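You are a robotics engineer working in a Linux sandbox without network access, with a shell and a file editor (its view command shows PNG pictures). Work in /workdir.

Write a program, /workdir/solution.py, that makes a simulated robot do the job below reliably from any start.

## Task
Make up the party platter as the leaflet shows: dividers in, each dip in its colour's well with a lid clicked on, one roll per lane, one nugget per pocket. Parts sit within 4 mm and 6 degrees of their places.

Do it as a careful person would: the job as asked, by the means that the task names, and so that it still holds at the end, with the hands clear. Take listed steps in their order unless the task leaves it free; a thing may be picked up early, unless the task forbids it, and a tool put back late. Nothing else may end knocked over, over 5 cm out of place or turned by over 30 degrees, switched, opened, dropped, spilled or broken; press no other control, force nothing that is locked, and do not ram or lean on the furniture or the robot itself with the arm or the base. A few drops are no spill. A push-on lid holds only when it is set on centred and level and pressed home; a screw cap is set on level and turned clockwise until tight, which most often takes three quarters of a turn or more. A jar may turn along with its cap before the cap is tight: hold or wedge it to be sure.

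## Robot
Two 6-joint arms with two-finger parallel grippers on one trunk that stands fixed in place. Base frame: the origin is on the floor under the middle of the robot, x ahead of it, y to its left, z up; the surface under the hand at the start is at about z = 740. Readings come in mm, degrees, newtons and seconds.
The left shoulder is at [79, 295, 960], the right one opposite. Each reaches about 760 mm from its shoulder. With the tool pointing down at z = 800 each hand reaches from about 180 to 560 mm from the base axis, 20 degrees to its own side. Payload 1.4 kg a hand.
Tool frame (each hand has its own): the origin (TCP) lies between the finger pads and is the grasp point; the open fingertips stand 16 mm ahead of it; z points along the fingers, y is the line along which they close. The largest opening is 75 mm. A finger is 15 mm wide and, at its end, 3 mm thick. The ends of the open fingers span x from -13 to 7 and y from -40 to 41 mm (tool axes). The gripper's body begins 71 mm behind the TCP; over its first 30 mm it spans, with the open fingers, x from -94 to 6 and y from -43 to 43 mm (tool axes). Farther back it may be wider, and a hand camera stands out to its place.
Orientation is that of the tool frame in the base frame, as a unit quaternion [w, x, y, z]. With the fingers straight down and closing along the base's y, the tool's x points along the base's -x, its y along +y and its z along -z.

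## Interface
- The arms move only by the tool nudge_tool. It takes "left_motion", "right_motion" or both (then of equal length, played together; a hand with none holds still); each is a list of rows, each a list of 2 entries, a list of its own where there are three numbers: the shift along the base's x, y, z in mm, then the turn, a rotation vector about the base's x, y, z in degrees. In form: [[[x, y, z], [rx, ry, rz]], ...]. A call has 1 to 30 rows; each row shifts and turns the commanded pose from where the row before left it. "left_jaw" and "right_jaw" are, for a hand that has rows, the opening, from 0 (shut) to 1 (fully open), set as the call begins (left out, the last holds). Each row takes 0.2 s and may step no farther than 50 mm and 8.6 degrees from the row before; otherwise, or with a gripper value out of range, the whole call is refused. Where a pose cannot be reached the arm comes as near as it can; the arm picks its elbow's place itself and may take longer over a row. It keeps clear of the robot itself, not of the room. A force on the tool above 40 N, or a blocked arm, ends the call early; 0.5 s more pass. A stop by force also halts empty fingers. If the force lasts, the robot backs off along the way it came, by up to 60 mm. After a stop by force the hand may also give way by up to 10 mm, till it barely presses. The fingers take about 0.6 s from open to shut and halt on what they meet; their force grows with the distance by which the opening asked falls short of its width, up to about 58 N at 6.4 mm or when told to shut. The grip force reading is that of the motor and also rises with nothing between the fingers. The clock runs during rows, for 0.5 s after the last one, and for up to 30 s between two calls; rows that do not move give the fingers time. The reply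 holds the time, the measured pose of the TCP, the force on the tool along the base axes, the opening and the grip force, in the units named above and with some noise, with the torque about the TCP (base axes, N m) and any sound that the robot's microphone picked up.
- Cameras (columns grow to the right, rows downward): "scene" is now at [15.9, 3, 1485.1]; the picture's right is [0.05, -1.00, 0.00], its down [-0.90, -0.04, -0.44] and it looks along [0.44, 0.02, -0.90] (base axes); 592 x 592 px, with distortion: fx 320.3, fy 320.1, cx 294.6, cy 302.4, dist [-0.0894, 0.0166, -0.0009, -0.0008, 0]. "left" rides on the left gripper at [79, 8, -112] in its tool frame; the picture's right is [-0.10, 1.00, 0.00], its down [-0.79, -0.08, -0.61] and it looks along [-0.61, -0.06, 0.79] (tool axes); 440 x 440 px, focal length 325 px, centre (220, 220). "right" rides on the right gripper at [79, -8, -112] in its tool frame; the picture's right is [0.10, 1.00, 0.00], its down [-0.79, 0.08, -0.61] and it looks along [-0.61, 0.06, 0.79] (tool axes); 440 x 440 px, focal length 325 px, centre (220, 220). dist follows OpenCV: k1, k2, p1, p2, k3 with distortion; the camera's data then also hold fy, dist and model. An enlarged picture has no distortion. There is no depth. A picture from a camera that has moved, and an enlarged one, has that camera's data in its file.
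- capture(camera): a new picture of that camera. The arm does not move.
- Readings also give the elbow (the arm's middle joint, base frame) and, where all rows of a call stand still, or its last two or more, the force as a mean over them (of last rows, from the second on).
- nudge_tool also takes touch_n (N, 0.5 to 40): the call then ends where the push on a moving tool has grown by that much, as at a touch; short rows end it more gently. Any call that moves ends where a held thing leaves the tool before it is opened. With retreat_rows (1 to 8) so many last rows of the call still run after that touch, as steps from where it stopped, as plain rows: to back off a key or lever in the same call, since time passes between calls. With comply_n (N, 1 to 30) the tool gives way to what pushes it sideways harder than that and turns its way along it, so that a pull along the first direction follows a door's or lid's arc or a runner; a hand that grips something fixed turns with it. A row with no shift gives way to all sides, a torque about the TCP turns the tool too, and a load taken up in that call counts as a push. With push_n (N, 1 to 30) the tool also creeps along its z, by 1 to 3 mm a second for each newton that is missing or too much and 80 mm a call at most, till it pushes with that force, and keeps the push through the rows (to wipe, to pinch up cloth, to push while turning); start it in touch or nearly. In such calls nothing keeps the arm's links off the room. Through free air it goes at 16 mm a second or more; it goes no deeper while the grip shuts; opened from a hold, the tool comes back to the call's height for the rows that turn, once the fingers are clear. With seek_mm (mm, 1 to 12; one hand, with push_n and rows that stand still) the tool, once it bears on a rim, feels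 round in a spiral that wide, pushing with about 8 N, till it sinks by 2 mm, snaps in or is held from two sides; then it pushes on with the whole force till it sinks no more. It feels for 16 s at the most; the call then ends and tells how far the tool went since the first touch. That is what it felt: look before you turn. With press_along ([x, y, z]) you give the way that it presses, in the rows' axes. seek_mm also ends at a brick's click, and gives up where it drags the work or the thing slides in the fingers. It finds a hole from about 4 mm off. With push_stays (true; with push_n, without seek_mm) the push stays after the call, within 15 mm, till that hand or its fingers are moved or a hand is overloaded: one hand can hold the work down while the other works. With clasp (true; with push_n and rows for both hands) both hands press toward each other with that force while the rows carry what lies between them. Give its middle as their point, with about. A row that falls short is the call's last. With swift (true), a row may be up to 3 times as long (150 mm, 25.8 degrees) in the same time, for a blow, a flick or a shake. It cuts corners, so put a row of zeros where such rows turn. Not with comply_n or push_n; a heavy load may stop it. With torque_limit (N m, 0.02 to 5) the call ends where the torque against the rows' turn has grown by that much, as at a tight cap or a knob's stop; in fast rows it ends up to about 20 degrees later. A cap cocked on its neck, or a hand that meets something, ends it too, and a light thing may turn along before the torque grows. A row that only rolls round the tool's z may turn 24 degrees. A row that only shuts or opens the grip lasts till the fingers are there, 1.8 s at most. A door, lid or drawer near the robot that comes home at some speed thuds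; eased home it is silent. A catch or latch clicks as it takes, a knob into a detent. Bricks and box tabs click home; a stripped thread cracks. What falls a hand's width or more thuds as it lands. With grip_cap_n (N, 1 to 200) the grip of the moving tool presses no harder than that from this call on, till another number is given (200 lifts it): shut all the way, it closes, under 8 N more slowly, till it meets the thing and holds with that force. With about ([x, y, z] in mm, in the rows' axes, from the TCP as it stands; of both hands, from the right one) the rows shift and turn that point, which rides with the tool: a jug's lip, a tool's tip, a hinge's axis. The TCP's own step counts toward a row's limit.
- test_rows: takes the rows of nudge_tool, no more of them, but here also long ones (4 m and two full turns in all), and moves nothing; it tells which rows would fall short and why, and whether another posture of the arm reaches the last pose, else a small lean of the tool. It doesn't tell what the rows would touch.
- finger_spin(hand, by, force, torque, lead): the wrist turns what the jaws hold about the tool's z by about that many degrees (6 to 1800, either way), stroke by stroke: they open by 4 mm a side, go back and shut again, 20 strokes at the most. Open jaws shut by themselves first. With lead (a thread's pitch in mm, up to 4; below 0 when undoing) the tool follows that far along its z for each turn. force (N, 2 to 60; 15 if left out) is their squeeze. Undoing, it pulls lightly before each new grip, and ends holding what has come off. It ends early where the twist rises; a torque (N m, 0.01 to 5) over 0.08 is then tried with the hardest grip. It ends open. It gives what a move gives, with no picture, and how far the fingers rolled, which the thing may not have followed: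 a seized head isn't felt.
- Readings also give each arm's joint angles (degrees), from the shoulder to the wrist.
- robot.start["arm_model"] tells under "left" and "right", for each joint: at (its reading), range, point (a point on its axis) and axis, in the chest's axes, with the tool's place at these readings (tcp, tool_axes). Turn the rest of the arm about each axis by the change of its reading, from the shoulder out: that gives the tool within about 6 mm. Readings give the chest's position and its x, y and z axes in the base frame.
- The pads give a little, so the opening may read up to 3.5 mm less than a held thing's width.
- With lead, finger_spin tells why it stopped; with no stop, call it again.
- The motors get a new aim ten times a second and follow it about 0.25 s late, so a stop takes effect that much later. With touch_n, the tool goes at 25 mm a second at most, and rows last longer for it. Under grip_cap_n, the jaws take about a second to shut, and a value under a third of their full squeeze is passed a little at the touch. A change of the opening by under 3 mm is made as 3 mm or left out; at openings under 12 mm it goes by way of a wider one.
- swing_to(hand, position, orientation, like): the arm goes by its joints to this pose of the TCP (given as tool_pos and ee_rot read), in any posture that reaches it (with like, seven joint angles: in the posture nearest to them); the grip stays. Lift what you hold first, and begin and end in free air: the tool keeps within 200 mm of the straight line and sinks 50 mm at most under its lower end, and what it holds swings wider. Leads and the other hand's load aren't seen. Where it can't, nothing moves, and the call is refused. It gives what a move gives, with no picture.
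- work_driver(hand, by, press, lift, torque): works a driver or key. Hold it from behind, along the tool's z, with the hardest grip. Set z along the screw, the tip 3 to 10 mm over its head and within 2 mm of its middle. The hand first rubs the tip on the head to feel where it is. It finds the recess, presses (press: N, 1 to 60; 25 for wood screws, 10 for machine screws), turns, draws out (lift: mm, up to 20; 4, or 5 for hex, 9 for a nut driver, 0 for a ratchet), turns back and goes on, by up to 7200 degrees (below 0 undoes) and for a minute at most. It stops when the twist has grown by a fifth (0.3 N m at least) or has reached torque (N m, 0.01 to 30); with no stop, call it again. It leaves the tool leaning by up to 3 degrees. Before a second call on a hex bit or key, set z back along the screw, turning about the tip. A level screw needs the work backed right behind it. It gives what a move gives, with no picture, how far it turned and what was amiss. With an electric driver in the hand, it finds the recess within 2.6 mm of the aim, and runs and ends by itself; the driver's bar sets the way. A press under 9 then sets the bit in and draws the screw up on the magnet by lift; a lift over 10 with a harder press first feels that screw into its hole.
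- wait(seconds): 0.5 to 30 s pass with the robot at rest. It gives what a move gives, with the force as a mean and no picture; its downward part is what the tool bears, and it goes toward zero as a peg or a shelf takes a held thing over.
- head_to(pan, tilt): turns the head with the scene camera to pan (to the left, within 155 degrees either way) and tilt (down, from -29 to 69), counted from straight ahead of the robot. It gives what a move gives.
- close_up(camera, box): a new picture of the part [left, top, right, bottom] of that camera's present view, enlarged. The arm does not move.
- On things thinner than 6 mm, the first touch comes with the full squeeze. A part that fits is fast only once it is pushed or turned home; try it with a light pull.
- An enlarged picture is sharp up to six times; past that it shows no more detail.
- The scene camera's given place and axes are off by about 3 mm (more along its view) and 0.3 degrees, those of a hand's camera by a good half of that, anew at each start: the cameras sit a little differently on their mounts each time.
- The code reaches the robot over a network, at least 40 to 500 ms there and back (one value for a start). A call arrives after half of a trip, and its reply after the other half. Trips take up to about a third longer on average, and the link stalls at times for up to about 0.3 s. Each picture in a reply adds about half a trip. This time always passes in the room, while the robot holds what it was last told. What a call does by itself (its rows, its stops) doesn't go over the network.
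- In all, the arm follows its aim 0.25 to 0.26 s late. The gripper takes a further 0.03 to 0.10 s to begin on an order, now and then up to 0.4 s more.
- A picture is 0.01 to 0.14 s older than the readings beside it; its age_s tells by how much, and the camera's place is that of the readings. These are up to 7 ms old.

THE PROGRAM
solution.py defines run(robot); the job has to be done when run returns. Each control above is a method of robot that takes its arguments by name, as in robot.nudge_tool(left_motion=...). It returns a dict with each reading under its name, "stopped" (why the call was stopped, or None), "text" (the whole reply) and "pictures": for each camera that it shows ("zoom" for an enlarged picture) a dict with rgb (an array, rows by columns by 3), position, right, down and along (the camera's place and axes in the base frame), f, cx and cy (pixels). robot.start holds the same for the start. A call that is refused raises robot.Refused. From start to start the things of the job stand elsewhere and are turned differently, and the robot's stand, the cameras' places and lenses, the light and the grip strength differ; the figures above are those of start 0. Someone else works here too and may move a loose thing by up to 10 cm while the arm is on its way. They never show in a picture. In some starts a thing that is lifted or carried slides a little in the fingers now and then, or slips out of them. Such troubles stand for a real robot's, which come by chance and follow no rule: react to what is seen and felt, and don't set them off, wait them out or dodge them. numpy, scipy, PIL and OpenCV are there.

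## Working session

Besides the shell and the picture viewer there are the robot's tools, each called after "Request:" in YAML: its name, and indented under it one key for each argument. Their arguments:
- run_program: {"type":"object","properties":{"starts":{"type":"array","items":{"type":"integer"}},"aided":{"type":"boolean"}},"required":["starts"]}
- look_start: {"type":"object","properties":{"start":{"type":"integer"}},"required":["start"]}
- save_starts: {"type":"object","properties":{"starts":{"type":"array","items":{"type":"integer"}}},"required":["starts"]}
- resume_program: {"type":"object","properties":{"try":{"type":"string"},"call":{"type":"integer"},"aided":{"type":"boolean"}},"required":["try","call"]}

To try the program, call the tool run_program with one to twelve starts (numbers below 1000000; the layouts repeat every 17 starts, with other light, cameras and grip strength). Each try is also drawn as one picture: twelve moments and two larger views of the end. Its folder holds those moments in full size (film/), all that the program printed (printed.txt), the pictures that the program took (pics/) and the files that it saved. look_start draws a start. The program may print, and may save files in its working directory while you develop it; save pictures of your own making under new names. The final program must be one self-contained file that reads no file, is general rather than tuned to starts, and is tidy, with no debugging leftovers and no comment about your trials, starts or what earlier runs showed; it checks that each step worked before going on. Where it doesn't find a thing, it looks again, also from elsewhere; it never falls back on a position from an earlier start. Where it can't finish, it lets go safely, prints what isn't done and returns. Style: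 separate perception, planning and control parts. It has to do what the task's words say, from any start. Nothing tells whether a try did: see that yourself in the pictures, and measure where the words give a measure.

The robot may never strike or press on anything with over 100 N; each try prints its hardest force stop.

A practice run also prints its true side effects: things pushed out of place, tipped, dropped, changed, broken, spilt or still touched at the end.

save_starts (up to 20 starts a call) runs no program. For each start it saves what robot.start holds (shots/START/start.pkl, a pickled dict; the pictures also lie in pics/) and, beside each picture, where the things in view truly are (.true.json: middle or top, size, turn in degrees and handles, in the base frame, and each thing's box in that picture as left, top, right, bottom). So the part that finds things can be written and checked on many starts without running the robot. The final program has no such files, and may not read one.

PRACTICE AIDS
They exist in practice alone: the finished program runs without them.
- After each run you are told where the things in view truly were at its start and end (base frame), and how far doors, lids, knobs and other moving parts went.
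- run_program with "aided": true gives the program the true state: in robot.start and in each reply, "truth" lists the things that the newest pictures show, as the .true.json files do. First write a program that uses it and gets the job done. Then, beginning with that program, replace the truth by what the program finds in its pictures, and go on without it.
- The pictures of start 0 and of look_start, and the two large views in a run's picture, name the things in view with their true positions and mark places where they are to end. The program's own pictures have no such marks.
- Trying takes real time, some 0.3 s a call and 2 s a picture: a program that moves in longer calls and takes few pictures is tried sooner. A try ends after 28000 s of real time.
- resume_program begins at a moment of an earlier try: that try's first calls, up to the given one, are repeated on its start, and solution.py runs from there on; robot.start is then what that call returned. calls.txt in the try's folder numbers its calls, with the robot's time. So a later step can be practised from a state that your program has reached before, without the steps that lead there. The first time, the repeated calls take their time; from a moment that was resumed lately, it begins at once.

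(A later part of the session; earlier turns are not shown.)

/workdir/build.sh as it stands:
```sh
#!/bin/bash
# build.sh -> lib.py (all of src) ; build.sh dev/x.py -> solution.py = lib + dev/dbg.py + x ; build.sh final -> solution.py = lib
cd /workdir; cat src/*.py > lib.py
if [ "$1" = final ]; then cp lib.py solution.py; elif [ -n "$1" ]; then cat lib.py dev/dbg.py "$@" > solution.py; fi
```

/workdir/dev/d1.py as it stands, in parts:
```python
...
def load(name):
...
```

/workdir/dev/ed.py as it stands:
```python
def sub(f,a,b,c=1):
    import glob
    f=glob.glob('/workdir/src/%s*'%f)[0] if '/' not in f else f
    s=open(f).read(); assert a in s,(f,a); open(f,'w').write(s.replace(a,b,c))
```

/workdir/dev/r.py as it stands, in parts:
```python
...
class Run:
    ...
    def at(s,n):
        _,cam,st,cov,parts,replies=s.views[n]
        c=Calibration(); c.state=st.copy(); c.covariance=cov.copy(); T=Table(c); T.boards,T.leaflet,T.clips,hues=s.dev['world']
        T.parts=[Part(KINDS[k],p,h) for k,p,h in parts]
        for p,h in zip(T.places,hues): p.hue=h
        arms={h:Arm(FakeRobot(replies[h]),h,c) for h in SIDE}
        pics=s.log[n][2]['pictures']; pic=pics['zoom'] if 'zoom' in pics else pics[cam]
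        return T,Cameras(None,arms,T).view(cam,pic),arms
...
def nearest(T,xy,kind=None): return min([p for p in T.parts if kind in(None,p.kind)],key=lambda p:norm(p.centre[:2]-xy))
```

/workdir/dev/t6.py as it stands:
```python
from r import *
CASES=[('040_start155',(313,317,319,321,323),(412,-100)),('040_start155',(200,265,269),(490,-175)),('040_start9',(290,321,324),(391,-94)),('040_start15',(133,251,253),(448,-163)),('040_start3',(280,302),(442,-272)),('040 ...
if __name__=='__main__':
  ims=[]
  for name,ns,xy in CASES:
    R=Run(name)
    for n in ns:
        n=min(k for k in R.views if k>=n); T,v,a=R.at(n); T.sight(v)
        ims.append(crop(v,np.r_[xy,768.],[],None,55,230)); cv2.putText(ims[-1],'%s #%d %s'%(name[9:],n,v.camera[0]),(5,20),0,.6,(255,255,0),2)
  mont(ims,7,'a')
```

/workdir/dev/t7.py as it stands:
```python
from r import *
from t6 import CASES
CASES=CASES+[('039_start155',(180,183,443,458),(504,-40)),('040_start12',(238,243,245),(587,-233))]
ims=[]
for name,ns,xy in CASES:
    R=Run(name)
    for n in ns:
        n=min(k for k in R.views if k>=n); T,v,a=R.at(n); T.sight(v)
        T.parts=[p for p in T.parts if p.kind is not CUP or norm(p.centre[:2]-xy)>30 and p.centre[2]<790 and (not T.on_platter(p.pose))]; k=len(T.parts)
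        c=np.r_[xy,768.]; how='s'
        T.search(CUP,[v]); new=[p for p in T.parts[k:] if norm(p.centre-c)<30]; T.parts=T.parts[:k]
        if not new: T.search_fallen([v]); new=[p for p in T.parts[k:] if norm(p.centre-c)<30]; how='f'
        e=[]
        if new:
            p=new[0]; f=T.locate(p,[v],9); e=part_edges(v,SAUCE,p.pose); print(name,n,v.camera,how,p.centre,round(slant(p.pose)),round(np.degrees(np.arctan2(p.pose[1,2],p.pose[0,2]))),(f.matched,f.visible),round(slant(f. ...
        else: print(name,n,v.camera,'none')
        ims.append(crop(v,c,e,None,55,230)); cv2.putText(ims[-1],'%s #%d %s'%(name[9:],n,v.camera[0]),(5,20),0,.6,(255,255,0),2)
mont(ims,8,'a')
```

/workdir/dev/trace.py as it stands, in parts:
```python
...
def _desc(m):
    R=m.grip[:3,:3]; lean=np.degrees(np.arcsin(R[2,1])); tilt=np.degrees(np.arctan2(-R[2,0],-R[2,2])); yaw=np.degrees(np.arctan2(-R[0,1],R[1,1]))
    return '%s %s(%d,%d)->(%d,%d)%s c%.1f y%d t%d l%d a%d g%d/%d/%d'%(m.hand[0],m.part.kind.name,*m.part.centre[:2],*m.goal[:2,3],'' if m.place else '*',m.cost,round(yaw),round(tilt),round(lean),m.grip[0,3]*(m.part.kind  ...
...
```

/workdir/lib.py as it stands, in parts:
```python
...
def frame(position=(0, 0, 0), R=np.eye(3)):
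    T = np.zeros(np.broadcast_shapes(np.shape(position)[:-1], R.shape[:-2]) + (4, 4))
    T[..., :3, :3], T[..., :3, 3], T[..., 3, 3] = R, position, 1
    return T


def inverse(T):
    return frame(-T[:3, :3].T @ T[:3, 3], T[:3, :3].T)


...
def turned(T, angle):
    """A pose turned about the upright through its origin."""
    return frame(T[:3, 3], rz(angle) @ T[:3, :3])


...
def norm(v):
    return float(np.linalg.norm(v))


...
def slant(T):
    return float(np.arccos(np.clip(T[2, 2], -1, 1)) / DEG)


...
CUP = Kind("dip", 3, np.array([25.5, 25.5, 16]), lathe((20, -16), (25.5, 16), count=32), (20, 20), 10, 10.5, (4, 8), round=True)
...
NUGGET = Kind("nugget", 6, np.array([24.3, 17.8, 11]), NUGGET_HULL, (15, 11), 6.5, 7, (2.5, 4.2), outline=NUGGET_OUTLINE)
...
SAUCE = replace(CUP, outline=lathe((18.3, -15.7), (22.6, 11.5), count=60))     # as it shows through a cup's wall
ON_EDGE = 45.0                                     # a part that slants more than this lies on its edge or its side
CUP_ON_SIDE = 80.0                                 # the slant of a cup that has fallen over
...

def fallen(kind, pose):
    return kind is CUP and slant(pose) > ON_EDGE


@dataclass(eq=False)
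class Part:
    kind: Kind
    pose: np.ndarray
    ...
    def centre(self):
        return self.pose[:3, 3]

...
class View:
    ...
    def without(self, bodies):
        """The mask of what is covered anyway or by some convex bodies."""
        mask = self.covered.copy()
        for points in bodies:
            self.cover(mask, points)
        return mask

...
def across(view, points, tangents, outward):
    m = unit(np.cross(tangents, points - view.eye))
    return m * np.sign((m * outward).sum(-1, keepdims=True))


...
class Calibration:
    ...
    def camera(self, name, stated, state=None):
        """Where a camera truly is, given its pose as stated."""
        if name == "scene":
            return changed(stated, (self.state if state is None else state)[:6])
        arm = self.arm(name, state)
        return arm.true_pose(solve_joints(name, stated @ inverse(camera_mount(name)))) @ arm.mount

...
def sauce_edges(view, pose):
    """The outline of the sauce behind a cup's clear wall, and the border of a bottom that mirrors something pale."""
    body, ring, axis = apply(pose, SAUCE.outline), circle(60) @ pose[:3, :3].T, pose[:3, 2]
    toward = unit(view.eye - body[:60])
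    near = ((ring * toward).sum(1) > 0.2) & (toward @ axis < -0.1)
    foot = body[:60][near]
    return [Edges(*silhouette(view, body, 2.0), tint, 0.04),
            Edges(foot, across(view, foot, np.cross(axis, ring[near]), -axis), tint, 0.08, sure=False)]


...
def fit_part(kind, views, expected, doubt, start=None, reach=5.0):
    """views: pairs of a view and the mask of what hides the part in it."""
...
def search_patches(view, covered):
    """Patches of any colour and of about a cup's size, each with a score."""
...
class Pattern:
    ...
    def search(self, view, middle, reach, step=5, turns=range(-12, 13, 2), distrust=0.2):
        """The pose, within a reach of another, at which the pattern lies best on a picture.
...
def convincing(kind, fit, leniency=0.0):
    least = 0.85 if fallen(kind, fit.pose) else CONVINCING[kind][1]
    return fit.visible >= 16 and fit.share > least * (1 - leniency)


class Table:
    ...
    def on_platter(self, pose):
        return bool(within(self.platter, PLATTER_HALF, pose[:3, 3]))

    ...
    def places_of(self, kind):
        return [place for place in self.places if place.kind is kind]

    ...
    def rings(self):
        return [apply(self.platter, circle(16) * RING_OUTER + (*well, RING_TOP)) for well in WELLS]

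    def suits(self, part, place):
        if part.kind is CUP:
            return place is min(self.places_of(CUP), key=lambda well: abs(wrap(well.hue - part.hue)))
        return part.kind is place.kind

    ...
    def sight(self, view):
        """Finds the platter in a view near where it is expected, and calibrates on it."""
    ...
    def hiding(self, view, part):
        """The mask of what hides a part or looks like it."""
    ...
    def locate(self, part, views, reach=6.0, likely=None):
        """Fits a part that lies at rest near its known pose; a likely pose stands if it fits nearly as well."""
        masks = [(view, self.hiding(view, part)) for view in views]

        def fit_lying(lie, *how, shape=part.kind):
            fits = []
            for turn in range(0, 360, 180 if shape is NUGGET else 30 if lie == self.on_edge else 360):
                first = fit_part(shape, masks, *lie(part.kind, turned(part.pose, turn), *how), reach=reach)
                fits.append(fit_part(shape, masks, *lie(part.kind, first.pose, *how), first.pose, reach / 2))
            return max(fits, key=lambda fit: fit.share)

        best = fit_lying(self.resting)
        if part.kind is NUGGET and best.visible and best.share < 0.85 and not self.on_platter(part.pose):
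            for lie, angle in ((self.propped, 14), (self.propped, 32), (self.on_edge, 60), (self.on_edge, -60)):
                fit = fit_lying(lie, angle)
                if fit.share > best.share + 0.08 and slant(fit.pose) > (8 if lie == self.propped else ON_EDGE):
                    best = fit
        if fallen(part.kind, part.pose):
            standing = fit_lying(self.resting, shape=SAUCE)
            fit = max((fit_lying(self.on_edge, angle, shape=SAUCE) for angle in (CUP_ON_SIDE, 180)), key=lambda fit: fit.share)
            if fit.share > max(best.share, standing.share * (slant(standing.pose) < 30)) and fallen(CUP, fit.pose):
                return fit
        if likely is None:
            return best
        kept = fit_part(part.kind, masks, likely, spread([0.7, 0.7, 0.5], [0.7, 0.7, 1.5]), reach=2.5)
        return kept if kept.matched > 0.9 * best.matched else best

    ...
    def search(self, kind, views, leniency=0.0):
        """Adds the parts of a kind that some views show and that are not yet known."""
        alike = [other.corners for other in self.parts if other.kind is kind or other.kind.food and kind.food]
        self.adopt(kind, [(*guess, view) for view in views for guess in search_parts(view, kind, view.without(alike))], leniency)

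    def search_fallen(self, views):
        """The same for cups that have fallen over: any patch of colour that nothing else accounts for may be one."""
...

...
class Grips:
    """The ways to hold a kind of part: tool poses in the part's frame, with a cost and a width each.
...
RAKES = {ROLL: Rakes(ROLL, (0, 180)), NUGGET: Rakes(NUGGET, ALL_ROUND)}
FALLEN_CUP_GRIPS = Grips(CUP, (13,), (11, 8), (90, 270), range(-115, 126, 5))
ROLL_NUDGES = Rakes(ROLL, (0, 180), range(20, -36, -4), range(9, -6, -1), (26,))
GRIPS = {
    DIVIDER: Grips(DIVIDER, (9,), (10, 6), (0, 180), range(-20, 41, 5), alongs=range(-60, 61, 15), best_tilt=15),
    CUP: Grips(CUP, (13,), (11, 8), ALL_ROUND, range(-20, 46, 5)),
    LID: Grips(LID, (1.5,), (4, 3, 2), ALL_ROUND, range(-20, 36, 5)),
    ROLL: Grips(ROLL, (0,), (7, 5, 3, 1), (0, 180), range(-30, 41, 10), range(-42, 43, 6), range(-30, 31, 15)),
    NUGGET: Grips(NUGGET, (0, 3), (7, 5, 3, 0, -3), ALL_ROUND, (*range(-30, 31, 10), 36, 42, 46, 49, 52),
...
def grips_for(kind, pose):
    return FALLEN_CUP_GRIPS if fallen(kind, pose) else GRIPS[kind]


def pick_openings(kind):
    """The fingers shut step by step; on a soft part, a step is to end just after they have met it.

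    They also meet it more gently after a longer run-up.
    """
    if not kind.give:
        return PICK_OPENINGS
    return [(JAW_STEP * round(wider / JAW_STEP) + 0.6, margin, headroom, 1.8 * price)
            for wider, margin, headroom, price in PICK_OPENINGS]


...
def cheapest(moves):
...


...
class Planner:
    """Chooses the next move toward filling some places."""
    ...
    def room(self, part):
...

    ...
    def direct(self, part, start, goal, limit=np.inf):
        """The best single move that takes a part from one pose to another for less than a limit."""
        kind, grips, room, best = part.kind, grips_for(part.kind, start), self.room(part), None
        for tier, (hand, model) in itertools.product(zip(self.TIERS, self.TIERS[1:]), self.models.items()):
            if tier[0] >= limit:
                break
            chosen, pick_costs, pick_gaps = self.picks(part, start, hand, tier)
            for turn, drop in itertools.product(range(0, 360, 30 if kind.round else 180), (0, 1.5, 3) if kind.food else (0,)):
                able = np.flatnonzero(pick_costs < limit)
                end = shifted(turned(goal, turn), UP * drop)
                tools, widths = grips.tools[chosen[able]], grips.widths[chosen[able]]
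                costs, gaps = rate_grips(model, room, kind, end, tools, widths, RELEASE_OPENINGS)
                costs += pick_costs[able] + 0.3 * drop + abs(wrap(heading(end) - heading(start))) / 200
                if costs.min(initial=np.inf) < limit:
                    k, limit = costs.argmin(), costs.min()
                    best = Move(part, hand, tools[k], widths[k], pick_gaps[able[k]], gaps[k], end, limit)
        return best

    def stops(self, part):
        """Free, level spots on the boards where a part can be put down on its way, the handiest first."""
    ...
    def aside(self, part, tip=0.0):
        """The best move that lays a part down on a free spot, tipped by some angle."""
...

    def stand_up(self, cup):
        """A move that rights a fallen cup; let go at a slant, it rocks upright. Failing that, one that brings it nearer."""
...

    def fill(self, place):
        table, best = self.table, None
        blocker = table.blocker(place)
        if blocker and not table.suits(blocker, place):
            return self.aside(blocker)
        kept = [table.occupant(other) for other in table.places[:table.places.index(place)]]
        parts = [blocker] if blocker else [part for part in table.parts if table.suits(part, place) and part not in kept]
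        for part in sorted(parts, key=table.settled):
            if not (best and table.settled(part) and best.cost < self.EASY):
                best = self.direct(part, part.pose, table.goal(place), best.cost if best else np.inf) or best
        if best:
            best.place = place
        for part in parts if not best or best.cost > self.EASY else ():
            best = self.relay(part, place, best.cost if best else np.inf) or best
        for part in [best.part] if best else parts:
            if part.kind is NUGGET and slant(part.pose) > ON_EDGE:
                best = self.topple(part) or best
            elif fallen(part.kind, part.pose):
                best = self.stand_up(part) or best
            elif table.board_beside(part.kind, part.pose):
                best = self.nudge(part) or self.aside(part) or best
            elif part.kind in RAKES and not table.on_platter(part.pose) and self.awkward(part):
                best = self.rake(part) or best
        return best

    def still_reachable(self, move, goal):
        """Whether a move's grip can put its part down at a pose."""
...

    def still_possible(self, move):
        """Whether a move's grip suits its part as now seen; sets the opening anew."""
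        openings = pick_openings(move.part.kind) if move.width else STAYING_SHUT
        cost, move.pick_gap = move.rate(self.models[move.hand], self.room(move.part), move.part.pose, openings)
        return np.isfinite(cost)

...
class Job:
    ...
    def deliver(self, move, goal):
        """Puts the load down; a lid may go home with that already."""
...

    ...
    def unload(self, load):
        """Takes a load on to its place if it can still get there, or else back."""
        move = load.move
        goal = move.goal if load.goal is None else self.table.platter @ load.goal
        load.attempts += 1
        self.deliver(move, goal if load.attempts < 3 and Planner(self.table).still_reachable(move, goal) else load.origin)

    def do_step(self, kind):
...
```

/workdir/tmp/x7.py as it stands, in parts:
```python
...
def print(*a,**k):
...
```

View /workdir/tmp/a.png

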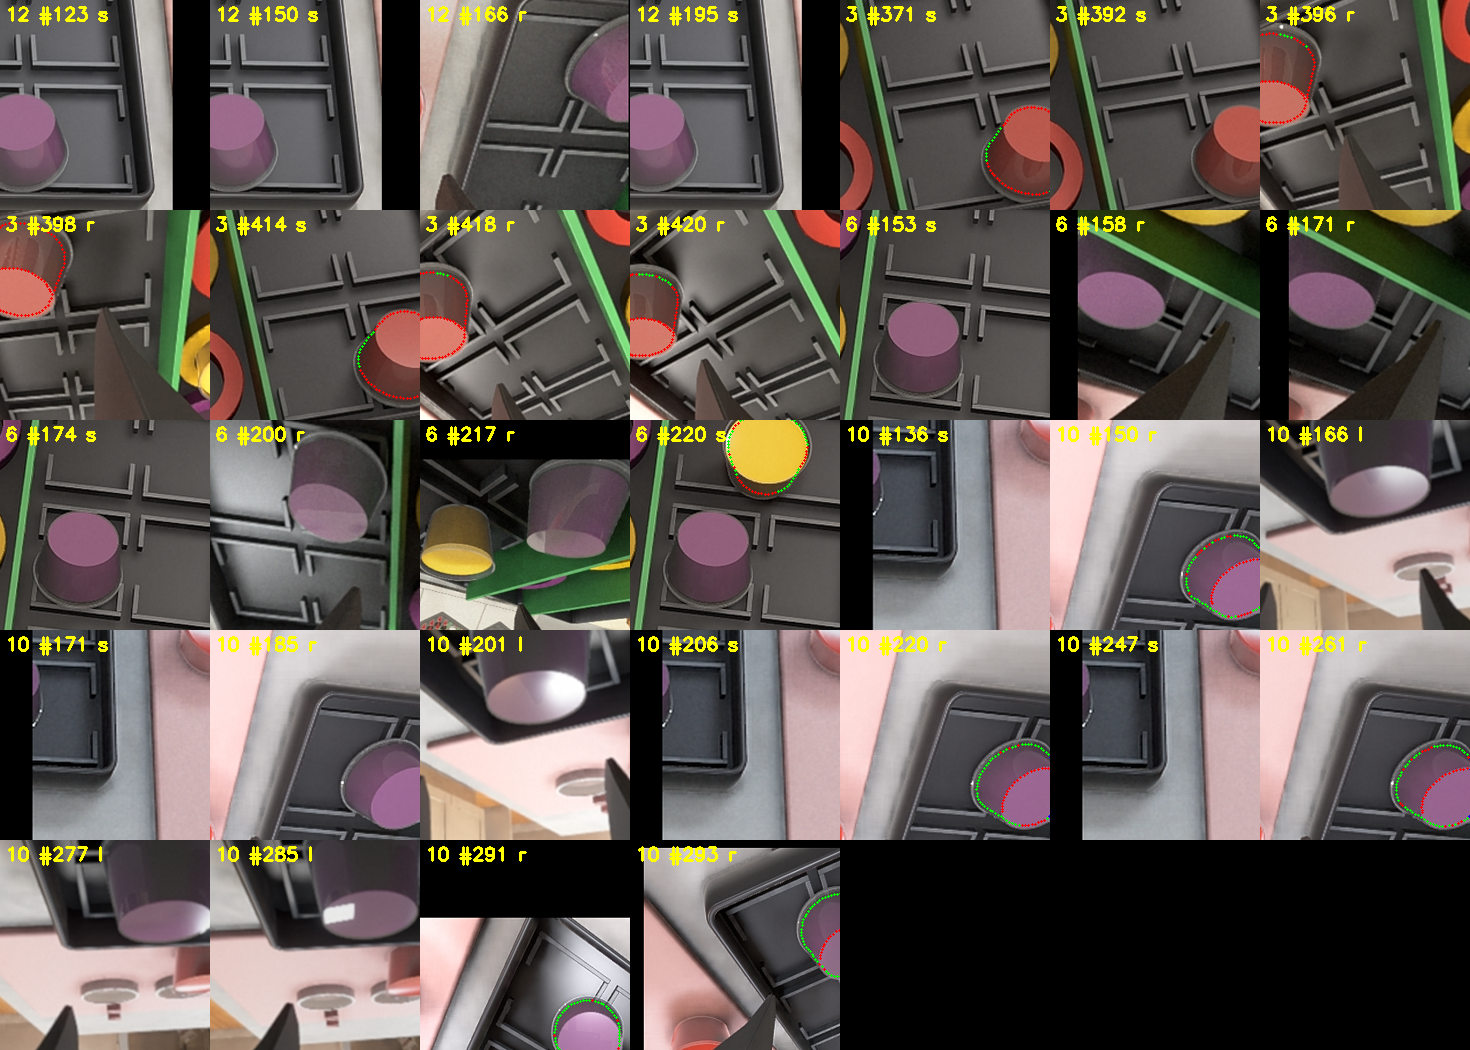

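```bash
cd /workdir && sed -n 1,266p src/40_views.py
```

```text
# ======================================================================================
# Perception: pictures and edge fitting
# ======================================================================================

def stated_pose(picture):
    axes = np.column_stack([picture[k] for k in ("right", "down", "along")])
    return frame(picture["position"], rot(rotvec(axes)))


def sample(image, uv):
    uv = (uv - 0.5).astype(np.float32)
    return cv2.remap(image, uv[..., 0], uv[..., 1], cv2.INTER_LINEAR, borderMode=cv2.BORDER_REPLICATE)


def fill(mask, uv, value=1):
    cv2.fillPoly(mask, [np.round((np.clip(uv, -1e5, 1e5) - 0.5) * 4).astype(np.int32)], value, shift=2)


class View:
    """A picture, where its camera stood, and which of its pixels the robot and the leaflet cover."""

    def __init__(self, picture, pose, camera):
        self.camera, self.pose, self.stated = camera, pose, stated_pose(picture)
        self.rgb = np.asarray(picture["rgb"])[..., :3].astype(np.float32)
        self.focal = np.array([picture["f"], picture.get("fy", picture["f"])])
        self.centre = np.array([picture["cx"], picture["cy"]])
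        self.distortion = picture.get("dist")
        self.covered = self.covered_by_robot = np.zeros(self.rgb.shape[:2], np.uint8)
        self.layers = {}

    @property
    def eye(self):
        return self.pose[:3, 3]

    def local(self, points):
        return (np.asarray(points, float) - self.eye) @ self.pose[:3, :3]

    def project(self, points):
        X = self.local(points)
        xy = X[..., :2] / np.maximum(X[..., 2:], 1.0)
        if self.distortion is not None:
            k1, k2, p1, p2 = self.distortion[:4]
            x, y = xy[..., 0], xy[..., 1]
            r = x * x + y * y
            g = 1 + k1 * r + k2 * r * r
            xy = np.stack([x * g + 2 * p1 * x * y + p2 * (r + 2 * x * x),
                           y * g + p1 * (r + 2 * y * y) + 2 * p2 * x * y], -1)
        return xy * self.focal + self.centre

    def scale(self, point):
        """Pixels per mm at a point."""
        return self.focal[0] / max(self.local(point)[2], 1.0)

    def clear(self, uv, covered=None):
        """Which pixels lie inside the picture and are not covered."""
        covered = self.covered if covered is None else covered
        size = np.array(covered.shape[::-1])
        at = np.clip(uv, 0, size - 1).astype(int)
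        return ((uv > 2) & (uv < size - 2)).all(-1) & (covered[at[..., 1], at[..., 0]] == 0)

    def layer(self, make):
        if make not in self.layers:
            self.layers[make] = make(self).astype(np.float32)
        return self.layers[make]

    def cover(self, mask, points, margin=1.0):
        """Marks in a mask what a convex body hides."""
        near, depth = 20.0, self.local(points)[:, 2:]
        ahead = depth[:, 0] > near
        if ahead.any():
            a, b, da, db = points[ahead, None], points[None, ~ahead], depth[ahead, None], depth[None, ~ahead]
            points = np.vstack([points[ahead], (a + (b - a) * (da - near) / (da - db)).reshape(-1, 3)])
            hull = cv2.convexHull(np.clip(self.project(points), -1e4, 1e4).astype(np.float32))[:, 0]
            fill(mask, hull)
            width = int(np.clip(2 * margin * self.scale(points.mean(0)), 1, 60))
            cv2.polylines(mask, [hull.astype(np.int32)], True, 1, width)

    def without(self, bodies):
        """The mask of what is covered anyway or by some convex bodies."""
        mask = self.covered.copy()
        for points in bodies:
            self.cover(mask, points)
        return mask

    def cover_hand(self, tool, gap):
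        for side in (-1, 1):
            finger = (FINGER_OUTLINE + [0, gap / 2, 0]) * [1, side, 1]
            fill(self.covered, self.project(apply(tool, finger)))
        body = [(6, -70, -66), (6, 70, -66), (20, 70, -110), (20, -70, -110)]
        fill(self.covered, self.project(apply(tool, body)))
        self.covered = cv2.dilate(self.covered, np.ones((7, 7)))

    def cover_arm(self, hand, q):
        points, tool = chain(hand, q)
        points = np.vstack([shoulder(hand) - UP * 60, points])
        for link, radius in zip(zip(points, points[1:]), (42, 42, 42, 48)):
            self.cover(self.covered, np.vstack([end + block([radius] * 3) for end in link]))
        for low, high in (((-94, -62, -170), (10, 62, -50)), ((-45, -52, -50), (10, 52, 16)),
                          ((0, -22, -145), (105, 22, -110))):
            self.cover(self.covered, apply(tool, box(low, high)))

    def flatten(self, image, grid, covered=None):
        """The image as it would look from straight above, and where that is known."""
        uv = self.project(grid)
        seen = self.clear(uv, covered) & (self.local(grid)[..., 2] > 20)
        return sample(image, uv), seen


def ground_grid(low, high, z, step):
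    x, y = np.meshgrid(np.arange(low[0], high[0], step), np.arange(low[1], high[1], step), indexing="ij")
    return np.stack([x, y, np.full_like(x, z, dtype=float)], -1)


def smooth(image, sigma):
    return cv2.GaussianBlur(image.astype(np.float32), (0, 0), sigma)


def outside_box(points, half, rounding=0.0):
    """The distance from the outline of a rounded rectangle, below zero inside."""
    d = abs(points[..., :2]) - half[:2] + rounding
    return np.linalg.norm(np.maximum(d, 0), axis=-1) + np.minimum(d.max(-1), 0) - rounding


def search_shape(view, image, grid, bands, size, yaws, count=1, apart=0, covered=None):
    """Slides a shape over a top view of the image; gives the best places as (score, pose).

    bands(points) tells which points lie in the shape's bright band and which in its dark one.
    """
    top, seen = view.flatten(image, grid, covered)
    step = grid[1, 0, 0] - grid[0, 0, 0]
    y, x, width, length = cv2.boundingRect(seen.astype(np.uint8))
    if not width:
        return []
    top, seen, grid = (a[x:x + length, y:y + width].astype(np.float32) for a in (top, seen, grid))
    size = np.ceil(size / step) * step
    around = ground_grid((-size, -size), (size + 0.1, size + 0.1), 0, step)

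    def mean(band):
        kernel = (band / band.sum()).astype(np.float32)
        total, share = (cv2.filter2D(a, -1, kernel, borderType=cv2.BORDER_CONSTANT) for a in (top * seen, seen))
        return total / np.maximum(share, 0.05), share

    scores = []
    for yaw in yaws:
        (bright, share), (dark, dark_share) = map(mean, bands(around @ rz(yaw)))
        scores.append((bright - dark) * ramp(np.minimum(share, dark_share + 0.2), 0.4, 0.9) ** 0.5)
    score, turn, found = np.max(scores, 0), np.argmax(scores, 0), []
    for _ in range(count):
        at = np.unravel_index(score.argmax(), score.shape)
        found.append((float(score[at]), frame(grid[at], rz(yaws[turn[at]]))))
        score[np.linalg.norm(grid - grid[at], axis=-1) < apart] = -1
    return found


@dataclass
class Edges:
    """Points of a model at which a layer of the picture falls off, or shows a bright stripe."""
    points: np.ndarray
    outward: np.ndarray        # across the edge, at right angles to the line of sight
    layer: object
    least: float               # the weakest step that counts
    half_width: float = 0.0    # of a stripe, in pixels
    weight: float = 1.0
    farther: float = 1.0       # how many times farther than others they are looked for
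    sure: bool = True          # whether they show against any background
    swells: bool = True        # whether they move out when the outline seems wider


def across(view, points, tangents, outward):
    m = unit(np.cross(tangents, points - view.eye))
    return m * np.sign((m * outward).sum(-1, keepdims=True))


def silhouette(view, points, spacing):
    """Evenly spread points on the outline of a convex body, and the directions out of it."""
    uv = view.project(points).astype(np.float32)
    ring = points[cv2.convexHull(uv, returnPoints=False)[:, 0]]
    ring = np.vstack([ring, ring[:1]])
    run = np.r_[0, np.cumsum(np.linalg.norm(np.diff(view.project(ring), axis=0), axis=1))]
    step = spacing * view.scale(points.mean(0))

    def at(s):
        return np.column_stack([np.interp(s % run[-1], run, ring[:, k]) for k in range(3)])

    s = np.linspace(0, run[-1], max(int(run[-1] / step), 8), endpoint=False)
    found = at(s)
    return found, across(view, found, at(s + step / 2) - at(s - step / 2), found - points.mean(0))


def find_edges(view, edges, reach, covered=None):
    """Looks across each edge. Gives its offset in mm, whether it is in view and whether it was found."""
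    uv = view.project(edges.points)
    normal = unit(edges.outward @ view.pose[:3, :2])
    tangent = normal[:, ::-1] * [1, -1]
    pixels = ((view.project(edges.points + edges.outward) - uv) * normal).sum(1)
    span = max(reach * float(np.median(pixels)), 1.5)
    offsets = np.linspace(-span, span, min(2 * int(span * 3) + 1, 81))
    image = view.layer(edges.layer)

    def line(at):
        return sum(sample(image, uv[:, None] + normal[:, None] * at[..., None] + tangent[:, None] * k)
                   for k in (-1.5, 0, 1.5)) / 3

    def fall(at):
        at = np.broadcast_to(at, (len(uv), len(offsets)))
        return line(at - 0.8) - line(at + 0.8)

    width = np.reshape(edges.half_width, (-1, 1))
    step = np.minimum(fall(offsets + width), -fall(offsets - width)) if width.any() else fall(offsets)
    best = (step * (1 - 0.4 * (offsets / span) ** 2)).argmax(1)
    inner = best.clip(1, len(offsets) - 2)
    a, b, c = (step[np.arange(len(uv)), inner + k] for k in (-1, 0, 1))
    offset = offsets[inner] + (offsets[1] - offsets[0]) * np.clip((a - c) / np.minimum(a - 2 * b + c, -1e-6) / 2, -1, 1)
    visible = view.clear(uv, covered) & (view.local(edges.points)[:, 2] > 20)
    found = visible & (best == inner) & (b > edges.least) & view.clear(uv + normal * offset[:, None], covered)
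    return offset / np.maximum(pixels, 1e-3), visible, found


@dataclass
class Fit:
    pose: np.ndarray
    information: np.ndarray    # what the edges alone tell of the pose
    matched: int
    visible: int

    @property
    def share(self):
        return self.matched / max(self.visible, 1)


def fit_pose(edges_at, expected, doubt, reaches, noise, start=None, swell=1e-3):
    """Moves a model until its edges lie on those of the pictures.

    edges_at(pose) lists (view, edges, covered). doubt is the covariance of the expected pose,
    reaches tell how far to look in each round, noise is the scatter of one edge point, and swell
    is by how much the whole outline may be wider or narrower than the model's.
    """
    pose = expected if start is None else start
    prior = np.diag(np.full(7, swell ** -2.0))
    prior[:6, :6] = np.linalg.inv(doubt)
    fit = Fit(pose, np.zeros((6, 6)), 0, 0)
    for reach in reaches:
        rows, offsets, weights, visible = [np.zeros((0, 7))], [np.zeros(0)], [np.zeros((0, 2))], 0
        for view, edges, covered in edges_at(pose):
            if len(edges.points):
                offset, shown, found = find_edges(view, edges, reach * edges.farther, covered)
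                m = edges.outward[found]
                rows.append(np.c_[m, np.cross(edges.points[found] - pose[:3, 3], m) * DEG, np.full(len(m), edges.swells)])
                offsets.append(offset[found])
                weights.append(np.tile([edges.weight, edges.farther], (len(m), 1)))
                visible += int((shown if edges.sure else found).sum())
        J, offset, (weight, farther) = np.vstack(rows), np.concatenate(offsets), np.vstack(weights).T
        away, change = np.r_[difference(expected, pose), 0], np.zeros(7)
        for width in np.geomspace(max(reach, noise), max(reach / 5, noise), 6):
            w = weight / (1 + ((offset - J @ change) / (width * farther)) ** 2) ** 2 / noise ** 2
            information = J.T @ (J * w[:, None])
            change = np.linalg.solve(information + prior, J.T @ (w * offset) + prior @ away)
        pose = changed(pose, change[:6])
        fit = Fit(pose, information[:6, :6], int((abs(offset - J @ change) < 1.5 * noise).sum()), visible)
    return fit


def spread(shift, turn):
    return np.diag(np.r_[np.broadcast_to(shift, 3), np.broadcast_to(turn, 3)] ** 2.0)
```

```bash
cd /workdir && python3 - <<'E'
import sys
sys.path[:0]=['dev']
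from ed import *
sub('55','''    """The outline of the sauce behind a cup's clear wall, and the border of a bottom that mirrors something pale."""''',
'''    """The outline of the sauce behind a cup's clear wall, and the border of its bottom, which is pale if it faces up."""''')
sub('55','''across(view, foot, np.cross(axis, ring[near]), -axis), tint, 0.08, sure=False)]''','''across(view, foot, np.cross(axis, ring[near]), axis), whiteness, 0.06, sure=upturned(pose))]''')
sub('30','''def fallen(kind, pose):
    return kind is CUP and slant(pose) > ON_EDGE
''','''def fallen(kind, pose):
    return kind is CUP and slant(pose) > ON_EDGE


def upturned(pose):
    return slant(pose) > 180 - ON_EDGE
''')
E
./build.sh; cd dev; cat > t10.py <<'E'
from r import *
from t6 import CASES
UPS=[('040_start12',(123,150,166,195),(343,-98)),('040_start3',(371,392,396,398,414,418),(277,-197)),('040_start6',(153,158,174,200,217,220),None),('041_start10',(135,150,166,170,185,277,285,291,293,297,299,588),(375,-70))]
UPS[0]=UPS[0][:2]+(None,)
CASES=CASES+[('039_start155',(180,183,443,458),(504,-40)),('040_start12',(238,243,245),(587,-233))]
def guess(v,T,near):
    g=[p for s,p in search_patches(v,v.without(T.rings())) if norm(p[:2,3]-near)<70]
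    return g[0][:2,3] if g else None
import re
for tag,cases in (('up',UPS),('other',CASES)):
  for name,ns,xy in cases:
    R=Run(name)
    for n in ns:
        n=min(k for k in R.views if k>=n); T,v,a=R.at(n); T.sight(v)
        if xy is None:
            drop=[np.array(c.split(),float) for m,c in re.findall(r'#(\d+) DROPPED \[(.*)\]',open(R.dir+'/out.txt').read()) if int(m)<=n][-1]
            xy=guess(v,T,drop[:2]); print(name,xy, search_patches(v,v.without(T.rings()))[:1][0][0])
        T.parts=[p for p in T.parts if p.kind is not CUP or norm(p.centre[:2]-xy)>40 and p.centre[2]<790 and not T.on_platter(p.pose)]
        p=Part(CUP,frame((*xy,766))); masks=[(v,T.hiding(v,p))]; out=[]
        def fl(lie,*how,shape=SAUCE):
            fits=[]
            for turn in range(0,360,30 if how==(80,) else 360):
                first=fit_part(shape,masks,*lie(CUP,turned(p.pose,turn),*how),reach=9); fits.append(fit_part(shape,masks,*lie(CUP,first.pose,*how),first.pose,4.5))
            f=max(fits,key=lambda f:f.share); return '%3d/%3d=%.2f@%3d'%(f.matched,f.visible,f.share,slant(f.pose))
        print(tag,name[4:].ljust(9),n,v.camera[0],'cup',fl(T.resting,shape=CUP),'stand',fl(T.resting),'side',fl(T.on_edge,80),'up',fl(T.on_edge,180))
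E
python3 t10.py
```

```text
040_start12 [ 364.0 -124.0] 0.9867503046989441
up start12   123 s cup  31/ 93=0.33@ 30 stand  50/ 74=0.68@ 25 side  39/ 71=0.55@ 86 up  83/ 98=0.85@162
up start12   150 s cup  29/ 91=0.32@ 30 stand  50/ 74=0.68@ 25 side  38/ 69=0.55@106 up  84/ 98=0.86@162
up start12   166 r cup   8/ 36=0.22@ 22 stand  39/ 42=0.93@ 19 side  40/ 40=1.00@ 82 up  53/ 54=0.98@161
up start12   195 s cup  31/ 93=0.33@ 30 stand  50/ 74=0.68@ 25 side  38/ 69=0.55@106 up  84/ 98=0.86@162
up start3    371 s cup  42/ 92=0.46@ 22 stand  56/ 75=0.75@ 14 side  75/ 75=1.00@ 66 up  98/ 98=1.00@162
up start3    392 s cup  39/ 90=0.43@ 22 stand  55/ 75=0.73@ 14 side  75/ 75=1.00@ 66 up  99/ 99=1.00@162
up start3    396 r cup  47/101=0.47@ 18 stand  52/ 76=0.68@ 16 side  62/ 78=0.79@ 94 up  90/ 99=0.91@162
up start3    398 r cup  59/109=0.54@ 18 stand  55/ 76=0.72@ 18 side  62/ 79=0.78@ 98 up  95/ 98=0.97@162
up start3    414 s cup  38/ 96=0.40@ 17 stand  54/ 75=0.72@ 17 side  75/ 75=1.00@ 64 up  98/ 98=1.00@166
up start3    418 r cup  46/ 87=0.53@ 14 stand  53/ 77=0.69@ 16 side  65/ 78=0.83@ 93 up  98/101=0.97@165
040_start6 [342.0 -34.0] 0.9524171352386475
up start6    153 s cup  22/ 83=0.27@  0 stand  37/ 73=0.51@  0 side  60/ 75=0.80@ 67 up  84/ 97=0.87@165
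up start6    158 r cup  40/ 56=0.71@  6 stand  29/ 39=0.74@  8 side  29/ 35=0.83@ 68 up  52/ 59=0.88@165
up start6    174 s cup  35/ 78=0.45@ 14 stand  37/ 73=0.51@  0 side  60/ 75=0.80@ 67 up  84/ 97=0.87@165
up start6    200 r cup  17/ 81=0.21@  0 stand  34/ 79=0.43@  0 side  49/ 79=0.62@ 86 up  72/102=0.71@165
up start6    217 r cup  28/ 85=0.33@  6 stand  40/ 81=0.49@ 12 side  63/ 81=0.78@ 66 up  95/104=0.91@163
up start6    220 s cup  24/ 82=0.29@  0 stand  38/ 73=0.52@  0 side  60/ 75=0.80@ 67 up  83/ 97=0.86@165
up start10   135 s cup   0/  0=0.00@  0 stand   0/  0=0.00@  0 side   0/  0=0.00@ 80 up   0/  0=0.00@180
up start10   150 r cup  29/ 53=0.55@  5 stand  47/ 59=0.80@ 16 side  54/ 59=0.92@ 73 up  81/ 83=0.98@178
up start10   166 l cup  35/ 98=0.36@  4 stand  33/ 77=0.43@  4 side  42/ 67=0.63@103 up  79/ 93=0.85@179
up start10   170 s cup   0/  0=0.00@  0 stand   0/  0=0.00@  0 side   0/  0=0.00@ 80 up   0/  0=0.00@180
up start10   185 r cup  27/ 51=0.53@  5 stand  45/ 57=0.79@ 16 side  53/ 57=0.93@ 94 up  78/ 79=0.99@179
up start10   277 l cup  39/103=0.38@  4 stand  28/ 62=0.45@  3 side  37/ 54=0.69@ 97 up  68/ 80=0.85@179
up start10   285 l cup  34/ 99=0.34@  3 stand  32/ 76=0.42@  6 side  47/ 65=0.72@ 71 up  80/ 97=0.82@179
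up start10   291 r cup  61/ 87=0.70@ 25 stand  61/ 75=0.81@  9 side  65/ 78=0.83@116 up  69/ 71=0.97@179
up start10   293 r cup  34/ 77=0.44@  5 stand  54/ 77=0.70@ 15 side  66/ 77=0.86@ 96 up  96/ 98=0.98@178
up start10   297 l cup  40/102=0.39@  2 stand  30/ 57=0.53@  4 side  45/ 55=0.82@102 up  68/ 76=0.89@178
up start10   299 l cup  38/ 93=0.41@  5 stand  49/ 78=0.63@ 19 side  50/ 78=0.64@101 up  82/ 99=0.83@179
up start10   588 l cup  27/ 91=0.30@ 21 stand  37/ 77=0.48@  7 side  51/ 77=0.66@100 up  66/ 90=0.73@161
other start155  313 s cup  65/112=0.58@ 10 stand  67/ 75=0.89@ 12 side  58/ 75=0.77@ 63 up  60/ 96=0.62@163
other start155  317 r cup  64/107=0.60@ 11 stand  63/ 63=1.00@ 16 side  44/ 57=0.77@ 98 up  51/ 82=0.62@166
other start155  319 r cup  73/112=0.65@ 17 stand  77/ 77=1.00@ 16 side  68/ 86=0.79@ 79 up  59/ 98=0.60@165
other start155  321 r cup  65/108=0.60@ 14 stand  67/ 68=0.99@ 16 side  43/ 60=0.72@105 up  49/ 86=0.57@163
other start155  323 r cup  85/103=0.83@ 16 stand  44/ 73=0.60@  9 side  61/ 76=0.80@117 up  31/ 96=0.32@168
other start155  200 s cup  22/ 74=0.30@  0 stand  45/ 76=0.59@  0 side  90/ 92=0.98@ 77 up  56/ 96=0.58@167
other start155  265 r cup  20/ 73=0.27@  0 stand  34/ 75=0.45@  0 side  69/ 70=0.99@ 80 up  37/ 92=0.40@166
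other start155  269 r cup  24/ 70=0.34@  0 stand  34/ 76=0.45@  0 side  75/ 96=0.78@ 78 up  26/ 90=0.29@179
other start9    290 s cup  42/ 87=0.48@  5 stand  50/ 74=0.68@  0 side  73/ 75=0.97@ 69 up  74/ 99=0.75@154
other start9    321 s cup  42/ 88=0.48@  6 stand  48/ 74=0.65@  0 side  74/ 75=0.99@ 69 up  71/ 99=0.72@154
other start9    324 s cup  42/ 88=0.48@  5 stand  48/ 74=0.65@  0 side  73/ 75=0.97@ 68 up  77/ 98=0.79@153
other start15   135 s cup  39/ 91=0.43@ 15 stand  39/ 74=0.53@  5 side  67/ 69=0.97@ 83 up  47/ 95=0.49@158
other start15   251 r cup  43/ 99=0.43@ 20 stand  54/ 80=0.68@  8 side  71/ 80=0.89@ 66 up  49/101=0.49@159
other start15   253 r cup  40/ 85=0.47@ 24 stand  53/ 75=0.71@ 18 side  73/ 73=1.00@ 64 up  49/ 85=0.58@177
other start3    280 s cup  28/ 79=0.35@ 37 stand  39/ 74=0.53@ 28 side  71/ 71=1.00@ 96 up  38/ 88=0.43@159
other start3    302 r cup  26/ 70=0.37@ 20 stand  31/ 76=0.41@ 11 side  78/ 78=1.00@ 75 up  38/102=0.37@168
other start155  126 s cup 104/120=0.87@  8 stand  44/ 74=0.59@ 10 side  50/ 74=0.68@ 51 up  43/ 96=0.45@165
other start155  152 l cup 113/120=0.94@ 10 stand  49/ 65=0.75@ 11 side  54/ 75=0.72@107 up  58/ 71=0.82@157
other start155  424 s cup  71/116=0.61@  3 stand  55/ 72=0.76@ 13 side  66/ 75=0.88@ 55 up  62/ 95=0.65@156
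other start155  428 r cup 105/106=0.99@  6 stand  76/ 76=1.00@  1 side  55/ 75=0.73@ 43 up  23/ 68=0.34@175
other start155  432 l cup  87/112=0.78@  3 stand  72/ 75=0.96@  2 side  58/ 76=0.76@ 50 up  62/ 79=0.78@147
other start9    123 s cup  89/116=0.77@ 10 stand  72/ 75=0.96@ 12 side  71/ 75=0.95@104 up  46/ 92=0.50@174
other start9    158 r cup 118/120=0.98@ 14 stand  52/ 78=0.67@ 13 side  48/ 78=0.62@ 85 up  29/ 88=0.33@164
other start3    179 s cup  89/117=0.76@ 11 stand  53/ 75=0.71@ 14 side  58/ 74=0.78@ 71 up  65/ 85=0.76@162
other start3    237 r cup 120/120=1.00@ 16 stand  75/ 75=1.00@ 15 side  76/ 76=1.00@ 47 up  48/ 81=0.59@156
other start155  180 r cup  35/ 79=0.44@  0 stand  29/ 76=0.38@  0 side  69/ 90=0.77@ 78 up  53/ 96=0.55@161
other start155  183 s cup  16/ 67=0.24@  2 stand  28/ 75=0.37@  0 side  63/ 69=0.91@ 72 up  33/ 95=0.35@163
other start155  443 r cup  44/ 86=0.51@  0 stand  29/ 78=0.37@  0 side  71/ 93=0.76@ 77 up  41/ 99=0.41@165
other start155  458 s cup  25/ 68=0.37@  2 stand  26/ 75=0.35@  0 side  66/ 69=0.96@ 73 up  32/ 91=0.35@163
other start12   238 r cup   0/  0=0.00@  0 stand   0/  0=0.00@  0 side   0/  0=0.00@ 80 up   0/  0=0.00@180
other start12   243 r cup  39/ 88=0.44@  0 stand  34/ 76=0.45@  0 side  76/ 77=0.99@ 82 up  60/ 98=0.61@168
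other start12   245 r cup  31/ 87=0.36@  0 stand  40/ 74=0.54@  0 side  70/ 74=0.95@ 79 up  60/ 94=0.64@169
```

```bash
cd /workdir && python3 - <<'E'
import sys
sys.path[:0]=['dev']
from ed import *
sub('60','least = 0.85 if fallen(kind, fit.pose)','least = 0.82 if fallen(kind, fit.pose)')
sub('60','''        def fit_lying(lie, *how, shape=part.kind):
            fits = []
            for turn in range(0, 360, 180 if shape is NUGGET else 30 if lie == self.on_edge else 360):
''','''        def fit_lying(lie, *how, shape=part.kind, step=180 if part.kind is NUGGET else 360):
            fits = []
            for turn in range(0, 360, step):
''')
sub('60','''            fit = max((fit_lying(self.on_edge, angle, shape=SAUCE) for angle in (CUP_ON_SIDE, 180)), key=lambda fit: fit.share)
''','''            fit = max(fit_lying(self.on_edge, CUP_ON_SIDE, shape=SAUCE, step=30), fit_lying(self.on_edge, 180, shape=SAUCE),
                      key=lambda fit: fit.matched / (fit.visible + 10))
''')
sub('75','''FALLEN_CUP_GRIPS = Grips(CUP, (13,), (11, 8), (90, 270), range(-115, 126, 5))
''','''LYING_CUP_GRIPS = Grips(CUP, (13,), (11, 8), (90, 270), range(-115, 126, 5))
UPTURNED_CUP_GRIPS = Grips(CUP, (0,), (11, 8), (90, 270), range(115, 246, 5), best_tilt=180)
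''')
sub('75','''    return FALLEN_CUP_GRIPS if fallen(kind, pose) else GRIPS[kind]
''','''    if fallen(kind, pose):
        return UPTURNED_CUP_GRIPS if upturned(pose) else LYING_CUP_GRIPS
    return GRIPS[kind]
''')
sub('75','''    def fill(self, place):
''','''    def turn_over(self, cup):
        """A move that lays an upturned cup on its side, taking it from whichever side there is room."""
        for _ in range(12):
            move = cheapest(self.aside(cup, tip) for tip in (CUP_ON_SIDE, 100, 115))
            if move:
                return move
            cup.pose = turned(cup.pose, 75)

    def fill(self, place):
''')
sub('75','''                best = self.stand_up(part) or best
''','''                best = (self.turn_over if upturned(part.pose) else self.stand_up)(part) or best
''')
sub('75','''    def still_possible(self, move):''','''    def refuge(self, move, held):
        """A free spot on which a part can be put down as it has come to lie in the hand."""
        move = replace(move, grip=inverse(held))
        spots = (turned(stop, turn) for stop in self.stops(move.part) for turn in like_turns(move.part.kind))
        return next((spot for spot in spots if self.still_reachable(move, spot)), None)

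    def still_possible(self, move):''')
sub('75','itertools.product(range(0, 360, 30 if kind.round else 180), (0, 1.5, 3)','itertools.product(like_turns(kind), (0, 1.5, 3)')
sub('75','''def pick_openings(kind):''','''def like_turns(kind):
    """Turns after which a part fills the same spot."""
    return range(0, 360, 30 if kind.round else 180)


def pick_openings(kind):''')
sub('90','''        """Takes a load on to its place if it can still get there, or else back."""
        move = load.move
        goal = move.goal if load.goal is None else self.table.platter @ load.goal
        load.attempts += 1
        self.deliver(move, goal if load.attempts < 3 and Planner(self.table).still_reachable(move, goal) else load.origin)
''','''        """Takes a load on to its place if it can still get there, or else back, or else to any free spot."""
        move, planner = load.move, Planner(self.table)
        goal = move.goal if load.goal is None else self.table.platter @ load.goal
        load.attempts += 1
        if load.attempts > 2 or not planner.still_reachable(move, goal):
            refuge = planner.refuge(move, load.held) if load.attempts > 3 else None
            goal = load.origin if refuge is None else refuge
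        self.deliver(move, goal)
''')
E
./build.sh; cd dev; python3 t9.py; python3 t7.py; cat > t11.py <<'E'
from r import *
import time
exec(open('trace.py').read().split('def _wrap')[0])
for name,n,xy in [('040_start12',123,(364,-124)),('040_start3',371,(277,-197)),('040_start6',153,(342,-34)),('041_start10',150,(375,-70))]:
    R=Run(name); T,v,a=R.at(n); T.sight(v)
    T.parts=[p for p in T.parts if p.kind is not CUP or norm(p.centre[:2]-xy)>70 and p.centre[2]<790]; k=len(T.parts)
    T.search(CUP,[v]); T.search_fallen([v]); p=nearest(T,xy,CUP); t=time.time()
    m=Planner(T).fill(next(w for w in T.places_of(CUP) if T.suits(p,w)))
    print(name,p.centre,round(slant(p.pose)),m and (_desc(m),round(slant(m.goal))),round(time.time()-t,1))
E
python3 t11.py
```

```text
040_start12 123 scene f [ 356.0 -123.1  762.1] 163 (85, 98) 163
040_start12 150 scene f [ 356.2 -122.7  762.1] 163 (86, 98) 163
040_start12 195 scene f [ 356.2 -122.7  762.1] 163 (84, 98) 163
040_start3 371 scene s [ 275.9 -196.8  762.2] 163 (98, 98) 163
040_start3 373 scene s [ 275.8 -196.7  762.3] 163 (99, 99) 163
040_start3 392 scene none
040_start3 394 scene none
040_start3 396 right s [ 275.8 -196.1  763.4] 162 (91, 99) 162
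040_start3 398 right s [ 275.9 -196.0  763.3] 162 (95, 98) 162
040_start3 414 scene s [ 279.3 -198.9  762.2] 166 (98, 98) 166
040_start6 153 scene f [338.4 -32.3 762.1] 166 (83, 97) 166
040_start6 174 scene none
040_start6 200 right none
040_start6 220 scene none
041_start10 136 scene none
041_start10 150 right f [376.1 -70.9 767.4] 180 (81, 82) 180
041_start10 166 left none
041_start10 171 scene none
041_start10 185 right none
041_start10 201 left none
041_start10 206 scene none
041_start10 220 right f [375.5 -70.8 767.3] 180 (79, 79) 180
041_start10 247 scene none
041_start10 261 right f [375.5 -70.8 767.3] 180 (80, 81) 180
041_start10 277 left none
041_start10 285 left none
041_start10 291 right f [375.0 -70.1 767.6] 179 (70, 71) 179
041_start10 293 right f [374.7 -70.5 767.5] 180 (98, 98) 180
040_start155 313 scene s [419.4 -96.2 765.2] 10 -35 (64, 112) 11
040_start155 317 right none
040_start155 319 right none
040_start155 321 right none
040_start155 323 right none
040_start155 200 scene s [ 490.3 -176.1  771.0] 77 -27 (90, 92) 77
040_start155 265 right s [ 491.7 -174.8  770.7] 77 -28 (69, 70) 80
040_start155 269 right none
040_start9 290 scene s [391.2 -94.3 768.7] 69 138 (72, 75) 69
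040_start9 321 scene s [391.1 -94.2 768.7] 69 138 (73, 75) 69
040_start9 324 scene s [391.1 -94.2 768.7] 69 138 (73, 75) 69
040_start15 135 scene f [ 450.1 -162.8  768.6] 84 -79 (67, 69) 84
040_start15 251 right f [ 451.3 -160.2  768.9] 69 -87 (70, 80) 67
040_start15 253 right s [ 450.8 -158.0  768.5] 105 -74 (72, 73) 65
040_start3 280 scene s [ 449.2 -271.8  762.6] 76 -124 (71, 71) 76
040_start3 302 right f [ 447.6 -262.6  764.3] 76 -124 (78, 78) 75
040_start155 126 scene s [345.7 -38.3 765.7] 9 -80 (107, 120) 9
040_start155 152 left none
040_start155 424 scene s [315.4 -92.5 767.7] 4 -132 (71, 116) 4
040_start155 428 right none
040_start155 432 left none
040_start9 123 scene s [ 393.2 -141.5  765.9] 11 -73 (93, 117) 11
040_start9 158 right none
040_start3 179 scene s [ 293.3 -200.4  765.1] 11 -139 (91, 117) 11
040_start3 237 right none
039_start155 180 right none
039_start155 183 scene s [505.5 -38.7 762.5] 73 54 (64, 69) 72
039_start155 443 right f [505.6 -41.0 762.0] 76 52 (70, 92) 77
039_start155 458 scene s [505.8 -40.6 762.5] 73 55 (66, 69) 73
040_start12 238 right none
040_start12 243 right s [ 587.8 -233.8  763.2] 81 -72 (75, 76) 81
040_start12 245 right s [ 588.8 -231.0  763.0] 79 -72 (70, 74) 79
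040_start12 [ 356.0 -123.1  762.1] 163 ('r dip(356,-123)->(375,-325)* c3.1 y-90 t170 l0 a0 g51/56/60', 115) 1.5
040_start3 [ 275.9 -196.8  762.2] 163 ('r dip(275,-196)->(350,-300)* c8.5 y-90 t170 l0 a0 g51/57/60', 115) 0.7
040_start6 [338.4 -32.3 762.1] 166 None 2.9
041_start10 [376.1 -70.9 767.4] 180 ('r dip(376,-70)->(300,-225)* c0.5 y90 t-165 l0 a0 g51/66/60', 115) 2.4
```

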